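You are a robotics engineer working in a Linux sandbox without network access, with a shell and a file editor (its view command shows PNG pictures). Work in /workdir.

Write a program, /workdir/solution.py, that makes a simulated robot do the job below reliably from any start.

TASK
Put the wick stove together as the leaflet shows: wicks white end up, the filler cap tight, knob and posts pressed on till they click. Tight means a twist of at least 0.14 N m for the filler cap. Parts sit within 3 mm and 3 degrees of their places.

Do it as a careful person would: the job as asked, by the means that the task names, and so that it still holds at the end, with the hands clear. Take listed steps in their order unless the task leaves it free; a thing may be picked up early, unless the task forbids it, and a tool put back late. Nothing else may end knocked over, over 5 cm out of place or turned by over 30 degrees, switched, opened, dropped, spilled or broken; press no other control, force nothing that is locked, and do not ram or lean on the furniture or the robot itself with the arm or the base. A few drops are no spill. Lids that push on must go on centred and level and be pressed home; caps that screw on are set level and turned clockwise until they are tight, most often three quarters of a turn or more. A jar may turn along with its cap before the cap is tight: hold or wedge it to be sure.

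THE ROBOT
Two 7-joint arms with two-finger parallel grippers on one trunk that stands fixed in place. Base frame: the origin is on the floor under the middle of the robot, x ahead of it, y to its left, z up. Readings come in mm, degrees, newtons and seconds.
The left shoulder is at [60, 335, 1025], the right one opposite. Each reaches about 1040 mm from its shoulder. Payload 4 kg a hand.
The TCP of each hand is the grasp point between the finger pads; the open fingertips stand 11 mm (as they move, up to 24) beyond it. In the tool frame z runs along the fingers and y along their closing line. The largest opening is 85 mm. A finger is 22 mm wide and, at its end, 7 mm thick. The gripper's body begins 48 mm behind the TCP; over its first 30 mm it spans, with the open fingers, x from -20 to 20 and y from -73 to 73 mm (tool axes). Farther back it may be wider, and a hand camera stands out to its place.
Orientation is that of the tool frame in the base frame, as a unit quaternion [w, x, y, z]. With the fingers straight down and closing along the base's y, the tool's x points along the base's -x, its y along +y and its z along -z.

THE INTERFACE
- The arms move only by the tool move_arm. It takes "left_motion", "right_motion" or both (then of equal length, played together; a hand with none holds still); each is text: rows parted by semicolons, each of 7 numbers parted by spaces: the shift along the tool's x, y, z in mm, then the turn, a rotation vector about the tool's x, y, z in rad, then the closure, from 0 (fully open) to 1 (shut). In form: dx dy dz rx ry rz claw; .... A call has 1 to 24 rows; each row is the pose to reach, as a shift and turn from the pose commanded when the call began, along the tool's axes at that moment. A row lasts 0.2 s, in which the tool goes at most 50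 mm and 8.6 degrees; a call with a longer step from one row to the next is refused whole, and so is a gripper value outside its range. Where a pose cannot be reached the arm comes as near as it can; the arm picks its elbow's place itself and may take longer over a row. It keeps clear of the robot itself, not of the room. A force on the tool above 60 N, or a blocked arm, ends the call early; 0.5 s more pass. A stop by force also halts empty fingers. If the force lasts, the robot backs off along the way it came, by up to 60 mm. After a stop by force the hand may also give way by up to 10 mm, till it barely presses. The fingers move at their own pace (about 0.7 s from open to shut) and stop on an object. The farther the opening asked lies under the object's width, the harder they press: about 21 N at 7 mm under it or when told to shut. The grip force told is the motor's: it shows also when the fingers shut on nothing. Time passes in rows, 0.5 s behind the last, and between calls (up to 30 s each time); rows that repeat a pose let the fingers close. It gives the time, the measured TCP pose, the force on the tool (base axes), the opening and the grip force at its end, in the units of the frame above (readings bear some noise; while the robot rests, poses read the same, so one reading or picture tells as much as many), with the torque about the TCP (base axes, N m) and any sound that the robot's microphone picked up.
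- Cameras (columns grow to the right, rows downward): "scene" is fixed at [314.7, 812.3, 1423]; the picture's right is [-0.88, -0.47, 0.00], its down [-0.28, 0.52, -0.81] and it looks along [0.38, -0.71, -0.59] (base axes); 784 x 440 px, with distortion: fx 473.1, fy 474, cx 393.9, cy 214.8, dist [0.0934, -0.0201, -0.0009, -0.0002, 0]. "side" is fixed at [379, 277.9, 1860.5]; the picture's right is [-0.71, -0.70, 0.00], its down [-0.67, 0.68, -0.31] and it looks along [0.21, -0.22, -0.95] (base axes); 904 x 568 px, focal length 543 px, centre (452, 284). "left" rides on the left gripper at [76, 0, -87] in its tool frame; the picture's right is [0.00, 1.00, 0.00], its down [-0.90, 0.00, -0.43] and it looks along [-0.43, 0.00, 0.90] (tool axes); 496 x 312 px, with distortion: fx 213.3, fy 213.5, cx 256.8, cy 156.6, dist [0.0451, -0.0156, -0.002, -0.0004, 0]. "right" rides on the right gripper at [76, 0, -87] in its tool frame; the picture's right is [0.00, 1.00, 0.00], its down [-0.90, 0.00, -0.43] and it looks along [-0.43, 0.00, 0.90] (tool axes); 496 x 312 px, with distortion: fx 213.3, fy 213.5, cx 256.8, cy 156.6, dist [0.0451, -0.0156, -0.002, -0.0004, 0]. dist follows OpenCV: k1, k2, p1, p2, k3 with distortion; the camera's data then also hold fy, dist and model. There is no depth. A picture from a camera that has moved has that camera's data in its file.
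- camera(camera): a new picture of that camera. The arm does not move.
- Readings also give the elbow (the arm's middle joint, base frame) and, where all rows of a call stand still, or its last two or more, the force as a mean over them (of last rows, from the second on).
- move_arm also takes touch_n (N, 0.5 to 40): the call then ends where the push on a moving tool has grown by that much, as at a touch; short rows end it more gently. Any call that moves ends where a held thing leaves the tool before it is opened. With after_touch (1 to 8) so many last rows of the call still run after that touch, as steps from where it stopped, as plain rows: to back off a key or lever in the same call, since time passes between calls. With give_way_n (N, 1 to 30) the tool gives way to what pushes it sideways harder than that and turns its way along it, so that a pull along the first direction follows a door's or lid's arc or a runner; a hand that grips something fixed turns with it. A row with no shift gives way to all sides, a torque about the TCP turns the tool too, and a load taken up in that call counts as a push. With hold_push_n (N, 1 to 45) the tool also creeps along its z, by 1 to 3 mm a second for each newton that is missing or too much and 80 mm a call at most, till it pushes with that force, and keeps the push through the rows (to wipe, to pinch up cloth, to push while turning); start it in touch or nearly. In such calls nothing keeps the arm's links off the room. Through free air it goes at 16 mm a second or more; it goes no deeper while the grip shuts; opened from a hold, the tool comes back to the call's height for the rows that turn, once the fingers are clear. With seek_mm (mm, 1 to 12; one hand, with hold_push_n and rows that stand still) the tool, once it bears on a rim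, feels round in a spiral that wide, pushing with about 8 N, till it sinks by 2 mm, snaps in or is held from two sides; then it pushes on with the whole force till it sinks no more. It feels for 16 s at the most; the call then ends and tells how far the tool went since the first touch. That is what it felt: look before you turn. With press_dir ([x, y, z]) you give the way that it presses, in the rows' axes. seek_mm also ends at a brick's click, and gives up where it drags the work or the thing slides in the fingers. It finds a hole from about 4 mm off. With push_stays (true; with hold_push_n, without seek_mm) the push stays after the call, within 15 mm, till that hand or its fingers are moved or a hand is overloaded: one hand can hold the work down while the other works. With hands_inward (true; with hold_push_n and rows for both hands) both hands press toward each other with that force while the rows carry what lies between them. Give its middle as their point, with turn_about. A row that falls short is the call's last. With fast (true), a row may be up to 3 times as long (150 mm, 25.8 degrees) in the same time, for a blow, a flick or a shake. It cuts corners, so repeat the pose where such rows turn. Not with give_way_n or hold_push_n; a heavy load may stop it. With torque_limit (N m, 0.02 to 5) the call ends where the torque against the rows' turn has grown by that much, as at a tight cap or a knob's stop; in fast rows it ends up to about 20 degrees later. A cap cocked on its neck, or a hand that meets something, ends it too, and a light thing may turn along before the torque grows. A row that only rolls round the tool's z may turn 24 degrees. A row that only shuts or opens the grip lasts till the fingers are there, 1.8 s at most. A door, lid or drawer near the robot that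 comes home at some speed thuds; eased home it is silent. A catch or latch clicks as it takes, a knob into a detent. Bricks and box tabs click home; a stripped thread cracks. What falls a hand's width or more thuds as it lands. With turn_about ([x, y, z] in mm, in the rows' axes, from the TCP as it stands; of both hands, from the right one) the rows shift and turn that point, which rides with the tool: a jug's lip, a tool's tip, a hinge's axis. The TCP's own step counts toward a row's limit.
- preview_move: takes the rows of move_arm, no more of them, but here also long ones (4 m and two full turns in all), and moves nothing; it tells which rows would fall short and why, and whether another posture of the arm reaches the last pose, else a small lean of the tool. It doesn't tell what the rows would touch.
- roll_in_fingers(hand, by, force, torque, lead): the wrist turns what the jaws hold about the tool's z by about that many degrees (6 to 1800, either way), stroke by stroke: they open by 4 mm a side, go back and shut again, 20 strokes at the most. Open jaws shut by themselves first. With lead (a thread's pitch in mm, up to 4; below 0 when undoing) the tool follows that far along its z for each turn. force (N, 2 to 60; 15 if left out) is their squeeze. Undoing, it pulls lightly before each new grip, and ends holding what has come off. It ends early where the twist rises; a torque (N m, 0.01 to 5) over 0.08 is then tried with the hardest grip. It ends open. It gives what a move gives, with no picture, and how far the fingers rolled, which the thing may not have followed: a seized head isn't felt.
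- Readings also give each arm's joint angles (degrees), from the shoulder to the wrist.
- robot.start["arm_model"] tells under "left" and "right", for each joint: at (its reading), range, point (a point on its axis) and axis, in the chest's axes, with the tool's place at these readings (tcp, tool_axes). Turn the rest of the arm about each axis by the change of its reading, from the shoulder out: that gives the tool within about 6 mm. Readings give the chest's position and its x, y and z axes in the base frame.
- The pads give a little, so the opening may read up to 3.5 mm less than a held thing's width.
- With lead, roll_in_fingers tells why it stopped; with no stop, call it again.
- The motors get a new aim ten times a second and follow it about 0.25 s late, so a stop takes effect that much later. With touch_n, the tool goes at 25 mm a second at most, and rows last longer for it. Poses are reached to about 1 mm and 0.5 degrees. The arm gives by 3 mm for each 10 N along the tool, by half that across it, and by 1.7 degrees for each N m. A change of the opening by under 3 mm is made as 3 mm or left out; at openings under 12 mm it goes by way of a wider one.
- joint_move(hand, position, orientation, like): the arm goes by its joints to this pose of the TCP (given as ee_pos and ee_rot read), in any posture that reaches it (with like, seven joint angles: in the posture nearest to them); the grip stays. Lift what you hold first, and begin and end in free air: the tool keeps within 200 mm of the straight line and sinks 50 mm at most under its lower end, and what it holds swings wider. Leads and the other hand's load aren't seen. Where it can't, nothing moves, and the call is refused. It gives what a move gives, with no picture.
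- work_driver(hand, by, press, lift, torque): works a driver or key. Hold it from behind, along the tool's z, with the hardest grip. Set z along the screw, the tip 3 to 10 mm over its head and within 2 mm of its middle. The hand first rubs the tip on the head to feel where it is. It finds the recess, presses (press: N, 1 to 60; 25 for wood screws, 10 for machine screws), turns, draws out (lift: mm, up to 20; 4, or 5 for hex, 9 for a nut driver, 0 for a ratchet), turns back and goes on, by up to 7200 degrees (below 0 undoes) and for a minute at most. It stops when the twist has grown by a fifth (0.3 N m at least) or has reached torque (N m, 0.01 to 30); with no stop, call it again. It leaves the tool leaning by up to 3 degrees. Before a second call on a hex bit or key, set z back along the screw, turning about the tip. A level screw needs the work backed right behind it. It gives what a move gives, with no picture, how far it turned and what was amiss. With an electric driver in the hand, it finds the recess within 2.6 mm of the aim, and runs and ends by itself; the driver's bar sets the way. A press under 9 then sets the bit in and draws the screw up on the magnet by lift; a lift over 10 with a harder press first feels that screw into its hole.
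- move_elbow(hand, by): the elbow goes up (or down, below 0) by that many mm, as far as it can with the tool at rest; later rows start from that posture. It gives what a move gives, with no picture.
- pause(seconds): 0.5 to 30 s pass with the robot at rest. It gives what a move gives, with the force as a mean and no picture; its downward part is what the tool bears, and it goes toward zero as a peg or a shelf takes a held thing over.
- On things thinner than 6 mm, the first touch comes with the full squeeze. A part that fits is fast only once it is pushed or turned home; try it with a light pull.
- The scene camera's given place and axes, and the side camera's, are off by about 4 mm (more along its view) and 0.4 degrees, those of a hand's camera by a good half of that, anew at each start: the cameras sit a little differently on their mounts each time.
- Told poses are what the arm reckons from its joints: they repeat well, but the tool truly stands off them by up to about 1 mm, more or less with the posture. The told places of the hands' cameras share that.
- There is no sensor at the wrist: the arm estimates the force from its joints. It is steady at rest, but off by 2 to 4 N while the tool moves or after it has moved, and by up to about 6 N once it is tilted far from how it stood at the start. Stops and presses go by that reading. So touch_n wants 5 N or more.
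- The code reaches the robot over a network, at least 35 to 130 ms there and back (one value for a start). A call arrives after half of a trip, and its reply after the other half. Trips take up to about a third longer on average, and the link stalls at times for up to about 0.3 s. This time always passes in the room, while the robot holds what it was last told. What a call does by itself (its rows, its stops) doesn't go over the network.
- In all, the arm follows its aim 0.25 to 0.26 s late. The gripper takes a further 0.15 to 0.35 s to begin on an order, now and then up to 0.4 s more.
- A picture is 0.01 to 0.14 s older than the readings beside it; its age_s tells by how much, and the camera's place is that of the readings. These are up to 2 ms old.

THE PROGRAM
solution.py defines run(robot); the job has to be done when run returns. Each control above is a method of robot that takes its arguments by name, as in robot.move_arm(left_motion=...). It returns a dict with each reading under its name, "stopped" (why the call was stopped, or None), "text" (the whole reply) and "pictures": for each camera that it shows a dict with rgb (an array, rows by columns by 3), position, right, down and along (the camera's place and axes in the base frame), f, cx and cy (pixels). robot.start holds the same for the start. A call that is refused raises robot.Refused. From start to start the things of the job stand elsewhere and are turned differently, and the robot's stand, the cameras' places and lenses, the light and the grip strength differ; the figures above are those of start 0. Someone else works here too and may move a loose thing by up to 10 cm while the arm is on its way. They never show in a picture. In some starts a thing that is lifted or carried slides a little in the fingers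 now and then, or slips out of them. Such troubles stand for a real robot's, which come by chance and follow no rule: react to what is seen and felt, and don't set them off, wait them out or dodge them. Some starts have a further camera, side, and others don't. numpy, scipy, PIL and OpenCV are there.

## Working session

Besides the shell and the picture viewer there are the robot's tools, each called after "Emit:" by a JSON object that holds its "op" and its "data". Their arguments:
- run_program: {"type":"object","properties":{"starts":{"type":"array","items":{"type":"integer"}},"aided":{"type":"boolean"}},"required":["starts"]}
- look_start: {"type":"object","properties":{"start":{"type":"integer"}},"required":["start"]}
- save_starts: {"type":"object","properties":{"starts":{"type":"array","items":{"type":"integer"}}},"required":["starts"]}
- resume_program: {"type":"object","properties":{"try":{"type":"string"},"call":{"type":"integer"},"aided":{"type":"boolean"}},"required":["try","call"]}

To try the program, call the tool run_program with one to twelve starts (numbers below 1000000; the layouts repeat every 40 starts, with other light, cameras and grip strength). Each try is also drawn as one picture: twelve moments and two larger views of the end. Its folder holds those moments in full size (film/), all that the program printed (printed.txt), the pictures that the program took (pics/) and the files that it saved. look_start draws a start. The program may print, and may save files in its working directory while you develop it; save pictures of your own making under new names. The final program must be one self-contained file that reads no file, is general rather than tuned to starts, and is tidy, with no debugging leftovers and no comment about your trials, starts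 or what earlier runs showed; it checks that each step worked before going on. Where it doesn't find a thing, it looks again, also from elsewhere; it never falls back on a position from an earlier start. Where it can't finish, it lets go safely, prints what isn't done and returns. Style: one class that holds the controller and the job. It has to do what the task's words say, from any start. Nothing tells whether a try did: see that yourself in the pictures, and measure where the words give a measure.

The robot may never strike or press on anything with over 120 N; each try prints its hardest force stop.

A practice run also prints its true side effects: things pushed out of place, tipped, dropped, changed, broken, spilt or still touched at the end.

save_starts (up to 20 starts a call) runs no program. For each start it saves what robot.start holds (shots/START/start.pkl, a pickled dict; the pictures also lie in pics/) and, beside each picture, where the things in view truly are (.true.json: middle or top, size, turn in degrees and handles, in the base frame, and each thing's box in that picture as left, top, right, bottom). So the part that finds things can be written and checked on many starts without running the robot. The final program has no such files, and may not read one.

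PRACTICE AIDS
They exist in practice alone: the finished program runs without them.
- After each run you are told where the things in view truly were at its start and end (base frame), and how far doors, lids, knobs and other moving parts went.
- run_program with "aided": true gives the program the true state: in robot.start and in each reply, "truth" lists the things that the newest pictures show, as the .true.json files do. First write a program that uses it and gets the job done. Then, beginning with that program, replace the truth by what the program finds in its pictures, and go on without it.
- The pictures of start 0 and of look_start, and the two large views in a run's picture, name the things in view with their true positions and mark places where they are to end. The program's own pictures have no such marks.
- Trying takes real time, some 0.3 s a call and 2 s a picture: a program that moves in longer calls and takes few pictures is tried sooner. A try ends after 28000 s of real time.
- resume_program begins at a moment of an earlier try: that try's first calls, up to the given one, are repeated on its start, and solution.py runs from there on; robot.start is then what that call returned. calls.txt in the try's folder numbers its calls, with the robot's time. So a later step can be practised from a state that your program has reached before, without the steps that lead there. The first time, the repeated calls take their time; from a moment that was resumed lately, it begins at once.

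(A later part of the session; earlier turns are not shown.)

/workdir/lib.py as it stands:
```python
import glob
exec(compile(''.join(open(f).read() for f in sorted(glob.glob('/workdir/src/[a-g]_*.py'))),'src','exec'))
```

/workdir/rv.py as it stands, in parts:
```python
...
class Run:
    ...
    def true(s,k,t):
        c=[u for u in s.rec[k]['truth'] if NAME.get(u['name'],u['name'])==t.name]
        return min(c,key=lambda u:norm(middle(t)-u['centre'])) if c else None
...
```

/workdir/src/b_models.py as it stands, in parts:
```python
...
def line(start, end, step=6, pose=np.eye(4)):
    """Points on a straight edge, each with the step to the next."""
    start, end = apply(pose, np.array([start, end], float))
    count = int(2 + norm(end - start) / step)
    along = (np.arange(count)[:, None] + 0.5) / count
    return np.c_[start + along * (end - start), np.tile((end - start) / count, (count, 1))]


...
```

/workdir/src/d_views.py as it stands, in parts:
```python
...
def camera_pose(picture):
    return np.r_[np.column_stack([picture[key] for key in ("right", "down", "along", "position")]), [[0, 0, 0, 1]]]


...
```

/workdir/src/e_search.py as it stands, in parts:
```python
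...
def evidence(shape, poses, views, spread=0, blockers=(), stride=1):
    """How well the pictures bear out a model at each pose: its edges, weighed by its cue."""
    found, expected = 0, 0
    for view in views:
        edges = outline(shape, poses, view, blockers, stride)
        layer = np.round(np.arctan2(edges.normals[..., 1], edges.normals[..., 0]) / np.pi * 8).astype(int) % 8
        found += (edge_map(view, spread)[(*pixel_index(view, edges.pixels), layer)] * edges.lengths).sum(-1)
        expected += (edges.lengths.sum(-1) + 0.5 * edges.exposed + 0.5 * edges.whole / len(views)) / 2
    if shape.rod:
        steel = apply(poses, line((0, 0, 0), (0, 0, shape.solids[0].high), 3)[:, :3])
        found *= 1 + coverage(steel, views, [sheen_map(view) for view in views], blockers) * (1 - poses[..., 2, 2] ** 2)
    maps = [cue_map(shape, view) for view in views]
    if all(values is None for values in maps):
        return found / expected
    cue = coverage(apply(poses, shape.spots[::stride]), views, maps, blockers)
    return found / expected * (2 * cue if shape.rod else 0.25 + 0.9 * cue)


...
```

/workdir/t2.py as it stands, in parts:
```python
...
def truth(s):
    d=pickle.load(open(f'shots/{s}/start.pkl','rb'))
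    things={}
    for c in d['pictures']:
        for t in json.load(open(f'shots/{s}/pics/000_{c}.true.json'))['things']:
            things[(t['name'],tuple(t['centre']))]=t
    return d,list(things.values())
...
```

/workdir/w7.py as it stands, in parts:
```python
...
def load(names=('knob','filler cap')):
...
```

```bash
cd /workdir && for s in 123 130; do echo == $s; awk '/DROP post/{f=1} f' runs/029_start$s/log.txt | cut -c1-200 | grep -v "register\|tap " ; done
```

```text
== 123
861/238 DROP post [ -26.9 -186.6  206.7]
861/238 TROUBLE bring>insert>travel it slipped out of the fingers {'ev': 0.25, 's': 0.38}
861/238   find_in_holes False {'ev': 0.25, 's': 0.38}
885/248  locate post [-122.  -259.5    5.9] T90 {'ev': 0.25, 's': 0.73} err[1.1 2.  0.3] T90/90 cpu59
885/248  plan_fitting post none
885/248   plan_aside right c7.3 o28 pitch90 at[23.2  0.  84. ] to[-102. -482.   -6.] drop0 cpu121
893/249   pick ev0.25 moved[-1.2  1.2 -3.2] w12.0 f21.4 err[ 0.   2.  -1.9] T89/90
899/249  lay_aside done cpu121
899/249   find_in_holes False {'ev': 0.25, 's': 0.73}
924/259  locate post [-161.2 -539.1   -6.2] T90 {'ev': 0.25, 's': 0.92} err[2.6 0.2 0.2] T90/90 cpu47
924/259  plan_fitting post right c5.0 w12/28 pitch60 at[21.5  0.  87.9] drop0 cpu10
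932/260  pick ev0.27 moved[-0.1  1.  -1. ] w12.0 f21.2 err[2.6 0.2 0.1] T89/90
938/261    sight hold[-0.3 -0.2  0.1]r[ 0.  -0.5  0.2] err[-0.4 -0.5 -1.1] T0/1
944/262    ! ['heard: snap']
944/262  press True F[-7.1, -2.5, 16.8]
948/263  confirm ev0.27 misfit0.08 err[-0.7  0.1 -0.8] T0/0
948/263  plan_fitting post right c1.8 w12/28 pitch30 at[  5.1   0.  157.8] drop0
954/264  pick ev0.26 moved[ 0.3  0.4 -0.2] w11.5 f20.6 err[-104.8 -271.4  -62.8] T0/0
956/264 DROP post [ -41.8 -279.1  167.3]
956/264 TROUBLE bring>insert>travel it slipped out of the fingers {'ev': 0.26, 's': 0.92}
960/266   find_in_holes False {'ev': 0.07, 's': 0.92}
985/276  locate post [  23.9 -277.7    5.9] T90 {'ev': 0.07, 's': 0.83} err[ -22.9 -200.3 -138.7] T90/0 cpu49
985/276  plan_fitting post right c6.1 w12/28 pitch60 at[21.5  0.  87.9] drop0
993/277  pick ev0.41 moved[ 0.6  0.1 -1.1] w12.0 f20.8 err[ -21.7 -200.1 -139.7] T90/0
998/278    sight hold[-0.5  0.   0.3]r[-0.   0.2 -0. ] err[-130.6  103.4   26.2] T0/0
1004/279    ! ['heard: snap']
1004/279  press True F[-5.2, -3.3, 18.0]
1008/280  confirm ev0.41 misfit0.34 err[-136.    78.1   -1.5] T0/0
1008/280  plan_fitting post right c1.8 w12/28 pitch30 at[  5.1   0.  157.8] drop0
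1015/281  pick ev0.33 moved[ 0.1  0.5 -0.5] w11.5 f20.5 err[-105.1 -311.2  -63.1] T0/0
1017/281 DROP post [ -38.1 -295.5  172.4]
1017/281 TROUBLE bring>insert>travel it slipped out of the fingers {'ev': 0.33, 's': 0.83}
1021/283   find_in_holes False {'ev': 0.04, 's': 0.83}
1045/293  locate post [ -80.6 -353.3   39.9] T65 {'ev': 0.04, 's': 0.49} err[-126.8 -276.2 -106. ] T65/0 cpu49
1045/293  plan_fitting post right c6.3 w12/28 pitch45 at[  7.   -1.9 156.2] drop0
1050/294  pick ev0.25 moved[1.3 0.5 0.1] w12.0 f21.1 err[-125.3 -275.9 -106.1] T65/0
1055/295    sight hold[ 0.1 -0.1  0.1]r[ 0. -0.  0.] err[ 14.2 135.7  25.9] T0/0
1082/297    sight hold[0.1 0.  0.1]r[-0.  0. -0.] err[ 10.7 136.8  27. ] T1/0
1107/298 TROUBLE bring>insert it doesn't go onto its seat {'ev': 0.25, 's': 0.49}
1117/300   find_in_holes False {'ev': 0.08, 's': 0.49}
1141/310  locate post [ -82.5 -349.5   37.8] T113 {'ev': 0.08, 's': 0.46} err[-127.3 -270.7 -105.4] T113/0 cpu49
1141/310  plan_fitting post none cpu53
1141/310   plan_aside right c15.9 o28 pitch90 at[ 20.1 -11.6 110. ] to[-102. -482.   -6.] drop0 cpu83
1147/311   pick ev0.56 moved[-1.   1.2 -0.6] w11.2 f21.1 err[-128.4 -271.  -105.1] T113/0
1153/311  lay_aside done cpu83
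1153/311   find_in_holes False {'ev': 0.56, 's': 0.46}
1177/321  locate post [-163.1 -544.8   -6. ] T90 {'ev': 0.56, 's': 0.86} err[-207.6 -465.9 -150.6] T90/0 cpu48
1177/321  plan_fitting post right c12.6 w12/28 pitch30 at[ 16.7   0.  163.1] drop0
1178/321    ! ['stops so far: 1, the hardest at 60 N', 'stopped in row 18 (right hand): the force on the tool passed its limit at 60 N (the readings are from after the stop)']
1178/321 TROUBLE bring>pick>travel the arm didn't get there {'ev': 0.56, 's': 0.86}
1178/321   find_in_holes False {'ev': 0.56, 's': 0.86}
1179/321    ! ['stops so far: 1, the hardest at 60 N']
1180/321    ! ['stops so far: 1, the hardest at 60 N']
1181/321    ! ['stops so far: 1, the hardest at 60 N']
1182/321    ! ['stops so far: 1, the hardest at 60 N']
1184/322    ! ['stops so far: 1, the hardest at 60 N']
1186/323    ! ['stops so far: 1, the hardest at 60 N']
1188/324    ! ['stops so far: 1, the hardest at 60 N']
1190/325    ! ['stops so far: 1, the hardest at 60 N']
1191/325    ! ['stops so far: 1, the hardest at 60 N']
1192/325    ! ['stops so far: 1, the hardest at 60 N']
1194/326    ! ['stops so far: 1, the hardest at 60 N']
1196/327    ! ['stops so far: 1, the hardest at 60 N']
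1198/328    ! ['stops so far: 1, the hardest at 60 N']
1200/329    ! ['stops so far: 1, the hardest at 60 N']
1202/330    ! ['stops so far: 1, the hardest at 60 N']
1203/330    ! ['stops so far: 1, the hardest at 60 N']
1204/331  locate post [-162.4 -545.9   -6.1] T90 {'ev': 0.56, 's': 0.77} err[-206.6 -466.5 -150.7] T90/0 cpu46
1204/331  plan_fitting post right c12.6 w12/28 pitch30 at[ 16.7   0.  163.1] drop0
1205/331    ! ['stops so far: 1, the hardest at 60 N']
1206/331 REFUSED move_arm row 1 steps farther than a row can; nothing moved
1206/331   find_in_holes False {'ev': 0.56, 's': 0.77}
1207/331    ! ['stops so far: 2, the hardest at 60 N', 'stopped in row 3 (right hand): the force on the tool passed its limit at 60 N (the readings are from after the stop)']
1207/331 TROUBLE bring>locate>survey>travel>park>travel the arm didn't get there {'ev': 0.56, 's': 0.77}
1207/331   find_in_holes False {'ev': 0.56, 's': 0.77}
1208/331    ! ['stops so far: 2, the hardest at 60 N']
1209/331    ! ['stops so far: 2, the hardest at 60 N']
1210/331    ! ['stops so far: 2, the hardest at 60 N']
1212/332    ! ['stops so far: 2, the hardest at 60 N']
1214/333    ! ['stops so far: 2, the hardest at 60 N']
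1216/334    ! ['stops so far: 2, the hardest at 60 N']
1218/335    ! ['stops so far: 2, the hardest at 60 N']
1219/335    ! ['stops so far: 2, the hardest at 60 N']
1220/335    ! ['stops so far: 2, the hardest at 60 N']
1222/336    ! ['stops so far: 2, the hardest at 60 N']
1224/337    ! ['stops so far: 2, the hardest at 60 N']
1226/338    ! ['stops so far: 2, the hardest at 60 N']
1228/339    ! ['stops so far: 2, the hardest at 60 N']
1230/340    ! ['stops so far: 2, the hardest at 60 N']
1231/341  locate post [-163.6 -545.8   -6.2] T90 {'ev': 0.56, 's': 0.88} err[-207.8 -466.5 -150.8] T90/0 cpu47
1231/341  plan_fitting post right c12.6 w12/28 pitch30 at[ 16.7   0.  163.1] drop0
1232/341    ! ['stops so far: 3, the hardest at 60 N', 'stopped in row 21 (right hand): the force on the tool passed its limit at 60 N (the readings are from after the stop)']
1232/341 TROUBLE bring>pick>travel the arm didn't get there {'ev': 0.56, 's': 0.88}
1232/341 GAVE UP post
1233/341    ! ['stops so far: 3, the hardest at 60 N']
1234/341    ! ['stops so far: 3, the hardest at 60 N']
1234/341 END t3109.1 real5214 cpu1392 mem416
== 130
647/166 DROP post [ -17.9 -126.8  270. ]
647/166 TROUBLE bring>insert>travel it slipped out of the fingers {'ev': 0.15, 's': 0.37}
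647/166   find_in_holes False {'ev': 0.15, 's': 0.37}
671/176  locate post [ 120.3 -313.     6. ] T90 {'ev': 0.15, 's': 0.5} err[-0.9  3.7  1. ] T90/90 cpu63
671/176  plan_fitting post right c5.2 w12/28 pitch60 at[21.5  0.  87.9] drop0
678/177  pick ev0.23 moved[-1.2  0.   1. ] w12.0 f36.7 err[-1.9  2.8 -0.8] T92/90
683/178    sight hold[-2.5  0.3  2.2]r[-0.1 -2.2  0.2] err[0.1 0.8 1.5] T2/178
689/179  press False F[0.5, -5.9, 24.7]
693/180  confirm ev0.38 misfit0.37 err[1.1 0.5 1.1] T1/180
699/180   press False F[1.0, -1.3, 25.0]
702/180 TROUBLE secure>press_from_above it doesn't click {'ev': 0.38, 's': 0.5}
706/182   find_in_holes True {'ev': 0.29, 's': 0.5}
706/182  locate post [ 44.7 -78.4 143.7] T0 {'ev': 0.29, 's': 0.5} err[-0.3 -0.1  0.7] T0/180
711/182   press False F[0.3, -2.0, 0.9]
714/182 TROUBLE secure>press_from_above it doesn't click {'ev': 0.29, 's': 0.5}
714/182  plan_fitting post right c0.9 w12/28 pitch15 at[ -1.3  -2.3 147.8] drop0
720/183  pick ev0.15 moved[-0.1  0.1 -0.6] w12.0 f36.6 err[ -88.6 -261.7  -59.6] T0/164
721/183    ! ['heard: thud']
721/183 DROP post [ -59.  -349.4  262. ]
721/183 TROUBLE bring>insert>travel it slipped out of the fingers {'ev': 0.15, 's': 0.5}
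726/185   find_in_holes False {'ev': 0.02, 's': 0.5}
754/195  locate post [   7.8 -340.8   22.8] T79 {'ev': 0.02, 's': 0.44} err[ -20.9 -252.1 -119.1] T79/164 cpu62
754/195  plan_fitting post right c3.5 w12/28 pitch60 at[12.9  7.4 92.6] drop0
763/196  pick ev0.41 moved[ 1.2 -0.2 -0.1] w11.5 f37.2 err[ -19.8 -251.9 -119.2] T78/164
768/197    sight hold[-0.4 -0.   0.4]r[ 0.  -0.4 -0. ] err[-124.3   68.2   30.9] T0/164
795/199    sight hold[-1.3  0.6  2.5]r[-0.2 -1.8  0.3] err[-147.6   69.2   30.8] T2/163
820/200 TROUBLE bring>insert it doesn't go onto its seat {'ev': 0.41, 's': 0.44}
826/200   find_in_holes False {'ev': 0.41, 's': 0.44}
854/210  locate post [  10.8 -339.5   24.8] T76 {'ev': 0.41, 's': 0.59} err[ -10.8 -255.8 -116.2] T76/161 cpu62
854/210  plan_fitting post right c3.2 w12/28 pitch60 at[12.9  7.4 92.6] drop0
863/211  pick ev0.43 moved[-0.4 -0.3 -1. ] w11.5 f36.9 err[ -11.4 -255.9 -117.8] T77/161
868/212    sight hold[ 0.5  0.  -0.6]r[-0.   0.5  0. ] err[-116.6   63.3   31.9] T1/161
895/214    sight hold[-1.9  0.7  2.3]r[-0.1 -2.   0.4] err[-140.5  115.6   32. ] T2/161
904/215  press False F[-4.2, -1.5, 0.3]
905/215    ! ['heard: thud']
906/215    ! ['heard: thud, thud']
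907/216 TROUBLE bring>confirm it can't be seen on its seat {'ev': 0.06, 's': 0.59}
907/216 GAVE UP post
907/216  plan_fitting post right c0.4 w12/28 pitch0 at[ -0.    0.  148.2] drop0
914/217  pick ev0.23 moved[ 0.   0.2 -0.4] w12.0 f37.2 err[ -81.8 -306.7  -58.5] T0/161
915/217 DROP post [ -59.6 -390.7  190.2]
915/217 TROUBLE bring>insert>travel it slipped out of the fingers {'ev': 0.23, 's': 0.59}
919/219   find_in_holes True {'ev': 0.02, 's': 0.59}
919/219  locate post [ -59.5 -390.3   81.8] T0 {'ev': 0.02, 's': 0.59} err[ -81.6 -306.9  -58.2] T0/161
919/219  plan_fitting post right c0.4 w12/28 pitch0 at[  0.    0.  148.2] drop0
925/220  pick ev0.2 moved[ 0.6  0.2 -0.1] w12.0 f36.2 err[ -81.3 -306.8  -58.3] T0/161
930/221    sight hold[-0.3  0.2  0.2]r[-0.1 -0.1  0. ] err[-142.3   83.3   30.8] T0/161
939/222  press False F[-1.4, -2.8, 1.5]
942/223  confirm ev0.24 misfit0.16 err[-112.2   84.2    3.7] T0/161
949/223   press False F[0.0, -1.3, 25.9]
950/223 TROUBLE secure>press_from_above the arm didn't get there {'ev': 0.24, 's': 0.59}
954/225   find_in_holes True {'ev': 0.31, 's': 0.59}
954/225  locate post [-93.9  -1.3 143.9] T0 {'ev': 0.31, 's': 0.59} err[-116.    83.     3.9] T0/161
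954/225  plan_fitting post right c0.4 w12/28 pitch0 at[  0.    0.  148.2] drop0
959/226  pick ev0.25 moved[-1.2  1.6 -0.4] w12.0 f36.5 err[-117.6   84.8    3.5] T0/161
964/227    sight hold[-2.  -0.2  0.2]r[ 0.1 -0.8 -0. ] err[-143.4   84.4   30.8] T1/161
979/228  press False F[0.7, -2.2, 0.5]
982/229  confirm ev0.17 misfit0.68 err[-112.7   82.7    4.3] T1/161
989/229   press False F[1.0, -1.5, 1.1]
992/229 TROUBLE secure>press_from_above it doesn't click {'ev': 0.17, 's': 0.59}
996/231   find_in_holes False {'ev': 0.03, 's': 0.59}
1021/241  locate post [-92.4  -3.1 143.2] T0 {'ev': 0.03, 's': 0.48} err[-114.4   81.3    3.2] T0/161 cpu70
1021/241  plan_fitting post right c0.4 w12/28 pitch0 at[  0.   -0.  148.2] drop0
1026/242  pick ev0.24 moved[-0.5  0.3 -0.1] w12.0 f37.0 err[-114.5   81.3    3. ] T0/161
1031/243    sight hold[-0.4  0.5 -1.8]r[-0.2  0.2  0. ] err[-142.9   84.6   33.3] T0/161
1040/244  press False F[0.3, -3.0, 0.6]
1043/245  confirm ev0.2 misfit0.33 err[-111.8   84.4    3.5] T1/161
1050/245   press False F[-0.4, -1.4, 24.6]
1053/245 TROUBLE secure>press_from_above it doesn't click {'ev': 0.2, 's': 0.48}
1057/247   find_in_holes True {'ev': 0.3, 's': 0.48}
1057/247  locate post [-92.1  -0.6 144.1] T1 {'ev': 0.3, 's': 0.48} err[-114.2   84.8    4. ] T1/161
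1062/247   press False F[-0.7, -1.6, 25.5]
1063/247 TROUBLE secure>press_from_above the arm didn't get there {'ev': 0.3, 's': 0.48}
1063/247   find_in_holes False {'ev': 0.3, 's': 0.48}
1089/257  locate post [-193.2 -121.6    6. ] T90 {'ev': 0.3, 's': 0.66} err[-215.7  -36.  -134. ] T90/161 cpu51
1089/257  plan_fitting post right c5.9 w12/28 pitch60 at[21.5 -0.  87.9] drop0
1097/258  pick ev0.43 moved[-2.6 -0.7 -2.8] w12.0 f37.2 err[-218.1  -36.8 -136.4] T90/161
1103/259    sight hold[-0.1  0.1 -0.3]r[-0.  -0.1  0. ] err[45.3 14.5 30.7] T0/162
1124/260  press False F[-1.8, -3.6, 24.6]
1128/261 TROUBLE bring>confirm it can't be seen on its seat {'ev': 0.03, 's': 0.66}
1128/261 GAVE UP post
1133/263   find_in_holes False {'ev': 0.04, 's': 0.66}
1158/273  locate post [ 17.8 -76.7 148.2] T19 {'ev': 0.04, 's': 0.39} err[-0.8 -0.1  7.7] T19/162 cpu61
1158/273  plan_fitting post right c1.2 w12/28 pitch0 at[  0.    0.  148.2] drop0
1163/274  pick ev0.26 moved[-0.3  1.3 -1.2] w11.5 f37.2 err[-0.6  0.3  6.6] T18/162
1168/275    sight hold[-1.3 -0.1 -1.8]r[ 0.1 -0.2 -0. ] err[0.3 1.  9.2] T0/179
1189/276  press False F[-0.4, -2.2, 1.3]
1192/277 TROUBLE bring>confirm it can't be seen on its seat {'ev': 0.02, 's': 0.39}
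1196/279   find_in_holes False {'ev': 0.06, 's': 0.39}
1220/289  locate post [ 54.4 -92.8 149. ] T19 {'ev': 0.06, 's': 0.41} err[ 0.6 -1.2  8.5] T19/161 cpu57
1220/289  plan_fitting post right c1.4 w12/28 pitch15 at[  1.9   1.9 147.8] drop0
1225/290  pick ev0.13 moved[0.2 0.5 0.2] w12.0 f37.0 err[ 0.7 -1.   8.7] T19/161
1230/291    sight hold[-0.2 -0.1  0.5]r[ 0.  -0.2  0. ] err[ 0.3 -0.2  9.8] T0/179
1257/293    sight hold[3.6 1.1 1.1]r[-0.4  1.5 -0.1] err[ 2.3 -7.8 13.8] T2/168
1272/294  press False F[1.1, -3.1, 0.5]
1273/294    ! ['heard: thud']
1275/295 TROUBLE bring>confirm it can't be seen on its seat {'ev': 0.0, 's': 0.41}
1280/297   find_in_holes False {'ev': 0.02, 's': 0.41}
1304/307  locate post [  32.5 -102.7   62.9] T90 {'ev': 0.02, 's': 0.19} err[-189.6   46.7   69.8] T90/90 cpu61
1304/307  plan_fitting post none
1304/307   plan_aside right c9.0 o28 pitch90 at[ 22.4   6.  138. ] to[  60. -602.   -6.] drop0 cpu14
1314/308 TROUBLE bring>lay_aside>pick the fingers missed it {'ev': 0.12, 's': 0.19}
1319/310   find_in_holes False {'ev': 0.02, 's': 0.19}
1343/320  locate post [ 40.5 -97.5  65. ] T90 {'ev': 0.02, 's': 0.21} err[-181.7   51.    71.9] T90/90 cpu61
1343/320  plan_fitting post none
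1343/320   plan_aside right c9.0 o28 pitch90 at[ 22.4   6.  138. ] to[  60. -602.   -6.] drop0 cpu15
1353/321 TROUBLE bring>lay_aside>pick the fingers missed it {'ev': 0.16, 's': 0.21}
1358/323   find_in_holes False {'ev': 0.03, 's': 0.21}
1384/333  locate post [  31.9 -101.2   65.8] T90 {'ev': 0.03, 's': 0.22} err[-190.3   47.8   72.8] T90/90 cpu63
1384/333  plan_fitting post none
1384/333   plan_aside right c9.0 o28 pitch90 at[ 22.4   6.  138. ] to[  60. -602.   -6.] drop0 cpu16
1395/334 TROUBLE bring>lay_aside>pick the fingers missed it {'ev': 0.13, 's': 0.22}
1400/336   find_in_holes False {'ev': 0.02, 's': 0.22}
1424/346  locate post [ 47.9 -94.1  65.3] T90 {'ev': 0.02, 's': 0.21} err[-173.8   56.4   72.2] T90/90 cpu64
1424/346  plan_fitting post right c10.8 w12/28 pitch60 at[ 18.6 -10.8 152.9] drop0
1427/347 TROUBLE bring>pick it is no longer in its place {'ev': 0.1, 's': 0.21}
1427/347 GAVE UP post
1430/347 END t3420.8 real4985 cpu1111 mem407
```

```bash
cd /workdir && grep -n "^117[6-9] \|^120[4-7] \|^123[1-3] " runs/029_start123/moves.txt | cut -c1-300; sed -n 1,165p src/b_models.py
```

```text
1055:1176 t2895.9 move_ r n12  p[529.9, -534.8, 851.4] F[-0.2, -1.4, 1.7] w85.2 f0.0 J[-6, 49, 15, 74, 7, 72, -14] 
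1058:1178 t2924.3 move_ r n19  p[441.2, -637.9, 861.8] F[-2.3, 0.4, 0.7] w28.0 f0.1 J[-58, 46, 8, 90, -48, 72, -28] ['stops so far: 1, the hardest at 60 N', 'stopped in row 18 (right hand): the force on the tool passed its limit at 60 N (the readings are from after the stop)']
1062:1179 t2925.7 move_ r n4  p[439.8, -638.3, 959.5] F[-3.8, 0.3, 0.9] w28.0 f0.0 J[-58, 38, 9, 86, -45, 82, -36] ['stops so far: 1, the hardest at 60 N']
1096:1205 t3016.1 move_ r n24  p[442.2, -624.8, 851.2] F[10.2, 2.8, 7.9] w28.0 f0.1 J[-64, 45, -4, 95, -43, 61, 5] ['stops so far: 1, the hardest at 60 N']
1100:1207 t3017.3 move_ r n14  p[445.5, -611.6, 861.5] F[3.6, 0.5, 3.4] w52.8 f1.9 J[-64, 43, -6, 96, -42, 61, 12] ['stops so far: 2, the hardest at 60 N', 'stopped in row 3 (right hand): the force on the tool passed its limit at 60 N (the readings are from after the stop)']
1134:1232 t3103.5 move_ r n23  p[442.2, -634.4, 863.4] F[-0.9, 1.5, 1.5] w27.5 f0.2 J[-60, 45, 5, 93, -48, 68, -25] ['stops so far: 3, the hardest at 60 N', 'stopped in row 21 (right hand): the force on the tool passed its limit at 60 N (the readings are from after the stop)']
1138:1233 t3107.7 move_ r n18  p[375.7, -483.0, 1080.9] F[-0.1, -0.9, 1.5] w85.2 f0.1 J[-37, 5, -11, 95, 0, 79, 26] ['stops so far: 3, the hardest at 60 N']


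# ------------------------------------------------------------------ the things of the job

def ring(radius, z, at=(0, 0)):
    """Points on a level circle, each with the step to the next."""
    count = 2 * int(7 + 0.35 * radius)
    x, y = polar(radius, np.linspace(0, 360, count, endpoint=False))
    return np.c_[at[0] + x, at[1] + y, z + 0 * x, 2 * np.pi / count * np.c_[-y, x, 0 * x]]


def line(start, end, step=6, pose=np.eye(4)):
    """Points on a straight edge, each with the step to the next."""
    start, end = apply(pose, np.array([start, end], float))
    count = int(2 + norm(end - start) / step)
    along = (np.arange(count)[:, None] + 0.5) / count
    return np.c_[start + along * (end - start), np.tile((end - start) / count, (count, 1))]


def frame(x, y, z):
    """The edges of a level rectangle with half sides x and y."""
    corners = [(x, y, z), (-x, y, z), (-x, -y, z), (x, -y, z)]
    return [line(corners[k - 1], corners[k]) for k in range(4)]


def model(solids, edges, cell=4, spin=0, level=False, reversible=False, rod=False, mouth=0, plain=False,
          grips=(), entry=0, rise=0, drops=(0,), clicks=0, sinks=0):
    """A rigid thing. The sides of its coloured tubes count as edges, too.

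    cell: the step in which it is searched for     spin: the turn after which it looks the same (0 if round)
    level: it can only stand level                 reversible: its two ends are alike
    rod: it is thin and stands in holes            mouth: the radius within which its lower end is hollow
    entry: how high over its seat it may touch     rise: how high over its seat it clears the stove's parts
    drops: heights from which it may be let go     clicks: the height of its shoulder, if it is pressed home
    sinks: how far it goes down as it is screwed   plain: only its silhouette shows
    """
    points = np.concatenate([skin(s, 2 * cell) for s in solids])
    centre = (points.min(0) + points.max(0)) / 2
    spots = np.concatenate([skin(s, cell, inset=True) for s in solids if s.colour == solids[0].colour or rod])
    spots = np.random.default_rng(0).permutation(spots)[:16 * cell - 20]
    return Record(solids=solids, edges=np.concatenate(edges), points=points, spots=spots, colour=solids[0].colour,
                  middle=centre, radius=norm(points - centre, axis=1).max(), height=points[:, 2].max(),
                  flip=shift(*centre) @ turn(y=180) @ shift(*-centre), cell=cell, spin=spin, level=level,
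                  reversible=reversible, rod=rod, mouth=mouth, grips=grips, entry=entry, rise=rise, drops=drops,
                  clicks=clicks, sinks=sinks, plain=plain)


def grip(width, low, high, anchors, depth, x=0, y=0, yaw=0, release=None):
    """A line on a part, from height low to high, that the pads may take: at an anchor, `depth` behind their tips."""
    return Record(width=width, low=low, high=high, anchors=anchors, depth=depth, x=x, y=y, yaw=yaw,
                  release=release or width + 8)


BOARD_THICKNESS = 12
BURNER = 106.7      # height of the burner's floor over the board
TANK = 62           # height at which wicks and posts rest
NECK, SPINDLE = (-48, 83), (-48, -83)
WICK_HOLES = [polar(38, 22.5 + 45 * k) for k in range(8)]
SOCKETS = [polar(90, a) for a in (60, 180, 300)]
STANDS = {"wick": grid([20, -20], [-54, -18, 18, 54]), "post": grid([0], [40, 0, -40])}      # in the two blocks

# Ranges of log(red / green), log(blue / green) and log(brightness), relative to the board.
# Steel mirrors what it stands on, so it has one range for the board and one for the table.
COLOURS = {
    "wood": [((0.13, 0.21), (-0.24, -0.12), (-1.0, -0.25))],
    "green": [((-0.8, -0.12), (-0.2, 0.05), (-1.8, -0.3))],
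    "red": [((0.55, 1.5), (-0.2, 0.2), (-1.8, -0.2))],
    "brass": [((-0.1, 0.35), (-0.9, -0.4), (-1.0, 0.4))],
    "iron": [((-0.07, 0.04), (0.07, 0.2), (-2.2, -0.75))],
    "cotton": [((-0.03, 0.05), (-0.07, 0.05), (-0.55, 0.4))],
    "steel": [((-0.03, 0.1), (-0.14, 0.04), (-2.0, -0.45)), ((0.1, 0.4), (-0.45, -0.1), (-2.8, -1.25))],
}

MODELS = {
    "stove": model(
        [tube(116.4, 0, 57, colour="green"), tube(104, 57, TANK + 1), tube(43, TANK, BURNER - 4),
         tube(67.9, BURNER - 4, BURNER), tube(67.9, BURNER, 114.5, 65), tube(25.5, BURNER, 114.5),
         tube(46.6, BURNER, 111.5, 44.5), tube(10.2, TANK, 95.4, at=NECK), tube(6.6, TANK, 87, at=SPINDLE),
         tube(3, 87, 96, at=SPINDLE)] + [tube(10.65, TANK, 77, 6.5, at) for at in SOCKETS],
        [ring(116.4, 57), ring(67.9, 114.5), ring(25, 114.5), ring(8.6, 95.4, NECK), ring(6.6, 87, SPINDLE)]
        + [ring(5.7, BURNER, at) for at in WICK_HOLES] + [ring(r, 77, at) for at in SOCKETS for r in (7.8, 10.65)],
        spin=360, level=True, cell=8),
    "bench": model([box((-225, 135), (-430, 430), (-BOARD_THICKNESS, 0)),
                    box((-250, 500), (-800, 470), (-400, -BOARD_THICKNESS))], frame(1, 1, 0), cell=100),
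    "wick block": model([box((-36, 36), (-70, 70), (0, 25), colour="wood")], frame(36, 70, 25) + frame(36, 70, 0),
                        spin=180, level=True),
    "post block": model([box((-16, 16), (-56, 56), (0, 35), colour="wood")], frame(16, 56, 35) + frame(16, 56, 0),
                        spin=180, level=True),
    "backdrop": model([box((200, 600), (-800, 470), (0, 120)), box((240, 600), (-800, 470), (120, 400))],
                      frame(1, 1, 0), cell=100),
    "knob": model(
        [tube(13, 0, 13.5, colour="red"), tube(11, 13.5, 17, colour="red")],
        [ring(13, 0), ring(13, 13.5), ring(11, 17)],
        mouth=7, plain=True, grips=[grip(26, 0, 14, [9], 7)], entry=8, rise=20, clicks=17),
    "filler cap": model(
        [tube(15, 0, 16, 12.5, colour="brass"), tube(13.5, 13.5, 16, colour="brass")],
        [ring(15, 0), ring(14.5, 16), ring(12.5, 0), ring(12.5, 13.5)],
        mouth=11.5, grips=[grip(30, 0, 16, [9], 7)], entry=5.5, rise=18, sinks=6),
    "wick": model(
        [tube(3.8, 0, 40, colour="steel"), tube(3.8, 40, 64, colour="cotton")], [ring(3.8, z) for z in (0, 40, 64)],
        rod=True, grips=[grip(7.6, 25, 64, [55, 49, 43], 9, release=14), grip(7.6, 0, 25, [8], 9, release=14)],
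        entry=45, rise=70, drops=(10, 18, 26)),
    "inner chimney": model(
        [tube(29, 0, 85, 27.3, colour="steel")], [ring(r, z) for r in (29, 27.3) for z in (0, 85)],
        reversible=True, cell=5, grips=[grip(58, 0, 85, [70, 55], 13)], entry=8, rise=28),
    "flame spreader": model(
        [tube(26, 0, 6, colour="iron"), tube(29.6, 6, 8.5, colour="iron"), tube(6, 8.5, 26, colour="iron")],
        [ring(29.6, 8.5), ring(29.6, 6), ring(6, 26), ring(26, 0)],
        grips=[grip(12, 10, 26, [18.5], 8), grip(59, 4, 10, [7], 5)], entry=6, rise=18),
    "outer chimney": model(
        [tube(49, 0, 90, 47.4, colour="steel")], [ring(r, z) for r in (49, 47.4) for z in (0, 90)],
        reversible=True, cell=6, grips=[grip(2, 0, 90, [84], 8, y=48.2, release=8)], entry=8, rise=116),
    "heat shield": model(
        [tube(64, 0, 105, 62.8, colour="green")], [ring(r, z) for r in (64, 62.8) for z in (0, 105)],
        reversible=True, cell=6, grips=[grip(2, 0, 105, [99], 7, y=63.4, release=9)], entry=8, rise=116),
    "post": model(
        [tube(6, 0, 155, colour="steel"), tube(3, 155, 164, colour="steel")], [ring(6, 0), ring(6, 155), ring(3, 162)],
        rod=True, grips=[grip(12, 60, 155, [138, 110, 84, 149], 14), grip(12, 0, 60, [8], 14)],
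        entry=15, rise=27, clicks=155),
    "pan support": model(
        [tube(103.8, 0, 3, 72.7, colour="iron")]
        + [box((30, 103), (-1.8, 1.8), (3, 20), yaw, colour="iron") for yaw in range(0, 360, 60)],
        [ring(103.8, 3), ring(72.7, 3)] + [ring(4.2, 3, polar(90, a)) for a in (30, 150, 270)]
        + [line((30, y, z), (72, y, z), 8, turn(z=yaw)) for yaw, y, z in grid(range(0, 360, 60), (-1.8, 1.8), (3, 20))],
        spin=120, cell=6, grips=[grip(3.6, 3, 20, [11], 9, x=39, yaw=yaw) for yaw in (0, 60)], entry=9, rise=20),
}


def rack(rod):
    """The model of a block with a rod in each of its stands."""
    block, radius, height = MODELS[f"{rod} block"], MODELS[rod].solids[0].outer, MODELS[rod].height
    return model(block.solids + [tube(radius, block.height, height, at=at, colour="steel") for at in STANDS[rod]],
                 [block.edges] + [ring(radius, height, at)[::2] for at in STANDS[rod]], spin=180, level=True)


MODELS.update({f"{rod} rack": rack(rod) for rod in STANDS})

# The leaflet's steps in their order: a part and its seat on the stove.
STEPS = ([("knob", shift(*SPINDLE, 88)), ("filler cap", shift(*NECK, 90))]
         + [("wick", shift(*hole, TANK)) for hole in WICK_HOLES]
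         + [("inner chimney", shift(z=BURNER)), ("flame spreader", shift(z=BURNER + 79)),
            ("outer chimney", shift(z=BURNER)), ("heat shield", shift(z=BURNER))]
         + [("post", shift(*socket, TANK)) for socket in SOCKETS]
         + [("pan support", shift(z=TANK + 155) @ turn(z=30))])


def make_thing(name, pose):
    """A thing where it stands.

    sure: it was seen there from close by      lost: it may be anywhere
    seated: its step is done                   fast: it has clicked
    decoys: where it was looked for in vain    heading: which way its top points, if that was found out by feel
    """
    return Record(name=name, shape=MODELS[name], pose=pose, views=[], sure=False, lost=False, seated=False, fast=False,
                  decoys=[], heading=np.zeros(3), setbacks=0)


def misfit(shape, pose, seat):
    """How far a part is off a seat, in units of what is allowed: 3 mm and 3 degrees."""
    error = inv(seat) @ pose
    lean = angle(error[:3, 2] * (np.sign(error[2, 2]) if shape.reversible else 1), UP)
    twist = np.degrees(np.arctan2(error[1, 0], error[0, 0])) if shape.spin else 0
    twist = abs((twist + shape.spin / 2) % (shape.spin or 1) - shape.spin / 2)
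    offset = apply(error, shape.middle[None])[0] - shape.middle
    return max(norm(offset - offset[2].clip(-shape.sinks, 0) * UP), lean, twist) / 3
```

View /workdir/runs/029_start123/film.png

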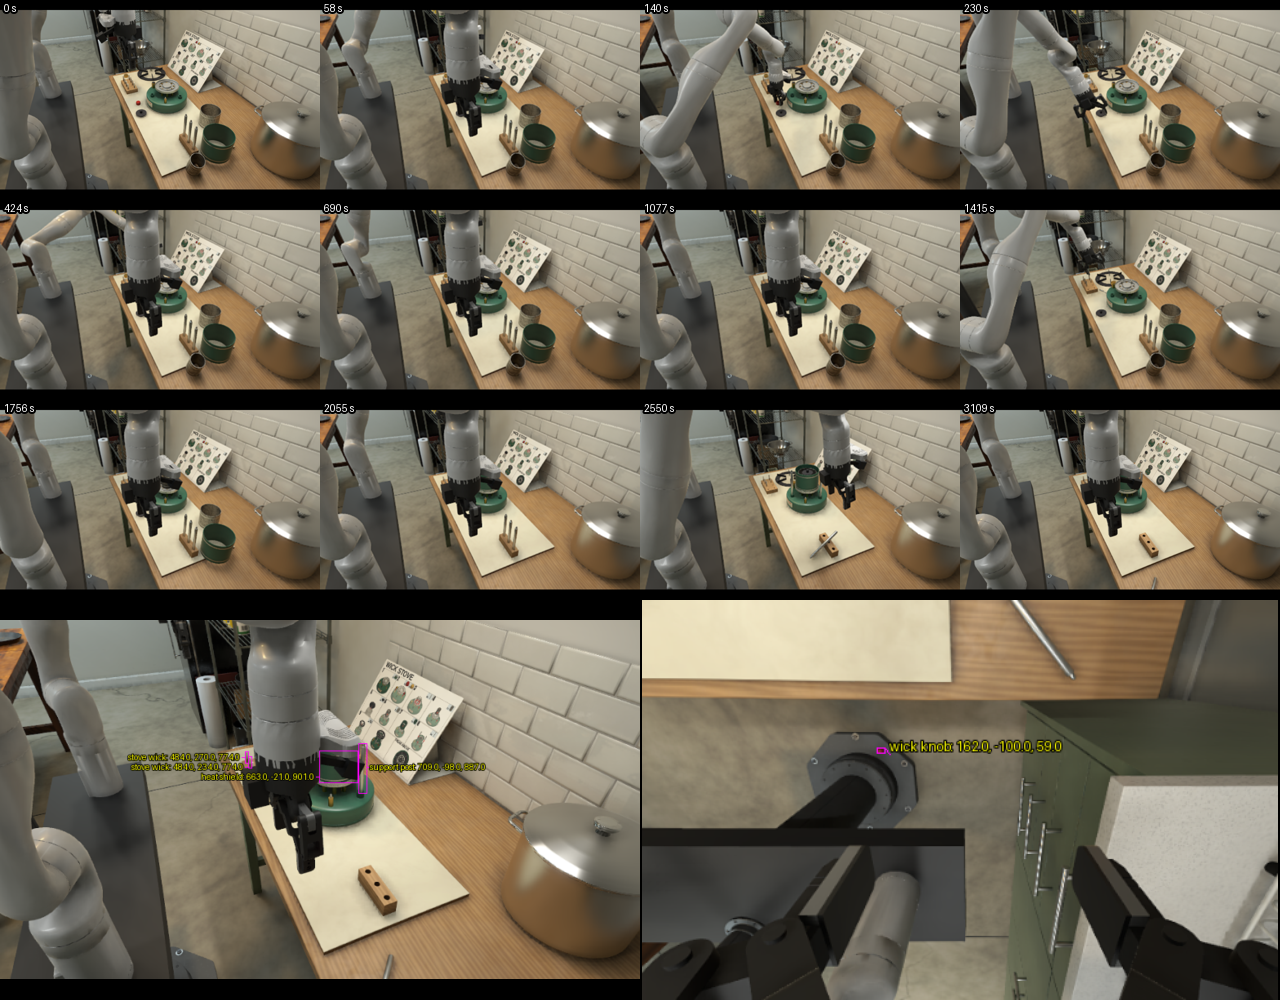

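```bash
cd /workdir && ls shots | tr '\n' ' ' && python - <<'E'
import pickle, numpy as np, cv2, glob, json
from lib import *
ims=[]
for s in range(40):
    d=pickle.load(open(f'shots/{s}/start.pkl','rb'))
    if 'side' not in d['pictures']: continue
    ims.append((s,d['pictures']['side']))
print([s for s,_ in ims])
out=[]
for s,p in ims[:12]:
    im=cv2.resize(p['rgb'][:,:,::-1],(500,314)); cv2.putText(im,str(s),(5,20),0,0.7,(0,255,255),2); out.append(im)
cv2.imwrite('v/a.png',np.vstack([np.hstack(out[i:i+3]) for i in range(0,12,3)]))
import collections
names=collections.Counter()
for f in glob.glob('shots/*/pics/*.true.json'):
    t=json.load(open(f)); t=t['things'] if isinstance(t,dict) else t
    for u in t: names[u['name']]+=1
print(names)
E
```

```text
0 1 10 11 12 13 14 15 16 17 18 19 2 20 21 22 23 24 25 26 27 28 29 3 30 31 32 33 34 35 36 37 38 39 4 5 6 7 8 9 [0, 1, 2, 3, 4, 5, 6, 7, 8, 9, 10, 11, 12, 13, 14, 15, 16, 17, 18, 19, 20, 21, 22, 23, 24, 25, 26, 27, 28, 29, 30, 31, 32, 33, 34, 35, 36, 37, 38, 39]
Counter({'stove wick': 1280, 'inner chimney': 160, 'outer chimney': 160, 'heat shield': 160, 'flame spreader': 160, 'pan support': 160, 'filler cap': 160, 'wick knob': 160, 'support post': 160})
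```

View /workdir/v/a.png

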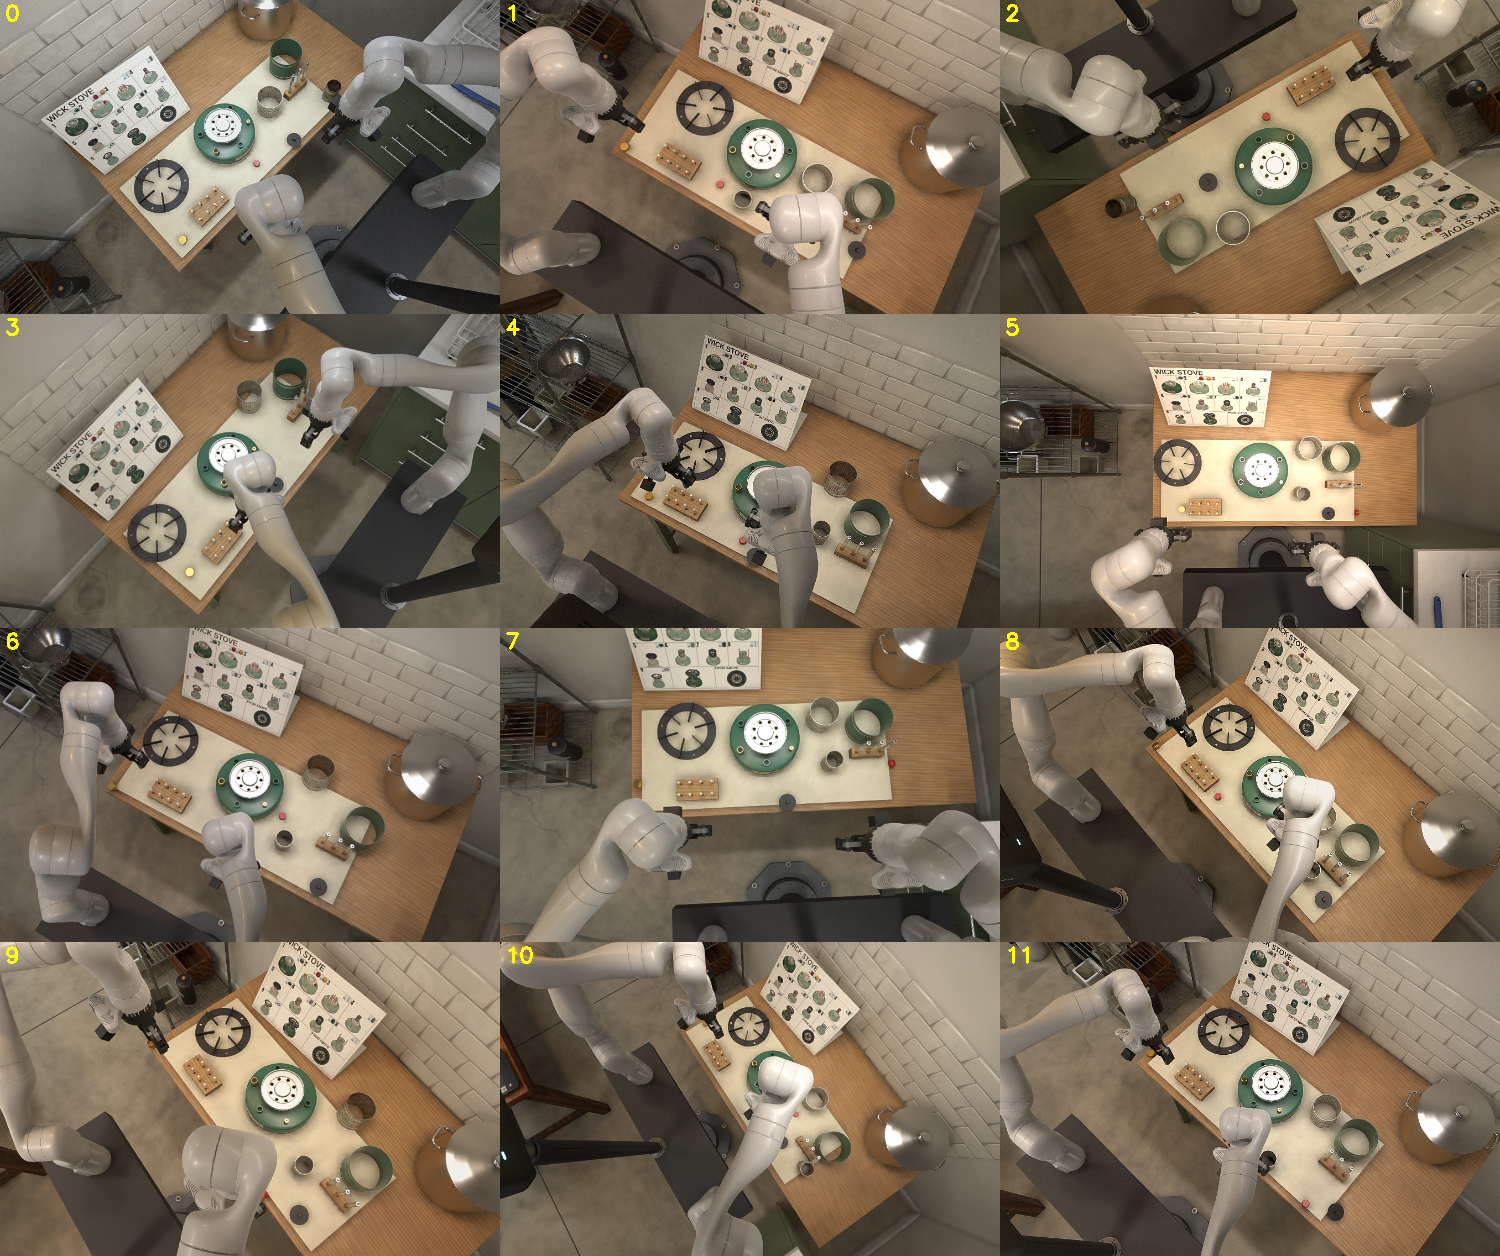

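```bash
cd /workdir && python - <<'E'
import pickle, numpy as np, cv2, glob, json
from lib import *
out=[]
for s in (5,7,3):
    d=pickle.load(open(f'shots/{s}/start.pkl','rb')); p=d['pictures']['side']
    t=json.load(open(glob.glob(f'shots/{s}/pics/*side*.true.json')[0])); t=t['things'] if isinstance(t,dict) else t
    post=[u for u in t if u['name']=='support post'][0]['centre']; S=np.array(post)+[60,310,-82]; print(s,S)
    P=camera_pose(p); im=cv2.resize(p['rgb'][:,:,::-1],None,fx=1.6,fy=1.6).copy()
    def pr(X):
        c=(np.array(X,float)+S-P[:3,3])@P[:3,:3]; return tuple(int(v) for v in 1.6*np.array([p['cx']+p['f']*c[0]/c[2],p['cy']+p['f']*c[1]/c[2]]))
    for y in (-700,-750,-800,470,600,700): cv2.line(im,pr([-250,y,-12]),pr([450,y,-12]),(0,255,255),1); cv2.putText(im,str(y),pr([0,y,-12]),0,0.4,(0,0,255),1)
    for y in (-500,-550,-600,-650): cv2.line(im,pr([-900,y,160]),pr([-350,y,160]),(255,255,0),1); cv2.putText(im,str(y),pr([-500,y,160]),0,0.4,(0,0,255),1)
    for x in (-350,-400,-450): cv2.line(im,pr([x,-500,160]),pr([x,-900,160]),(255,0,255),1); cv2.putText(im,str(x),pr([x,-700,160]),0,0.4,(0,0,255),1)
    out.append(im)
cv2.imwrite('v/a.png',out[0]); cv2.imwrite('v/b.png',out[2])
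E
```

```text
5 [614. 130. 742.]
7 [714. 130. 742.]
3 [664. -20. 742.]
```

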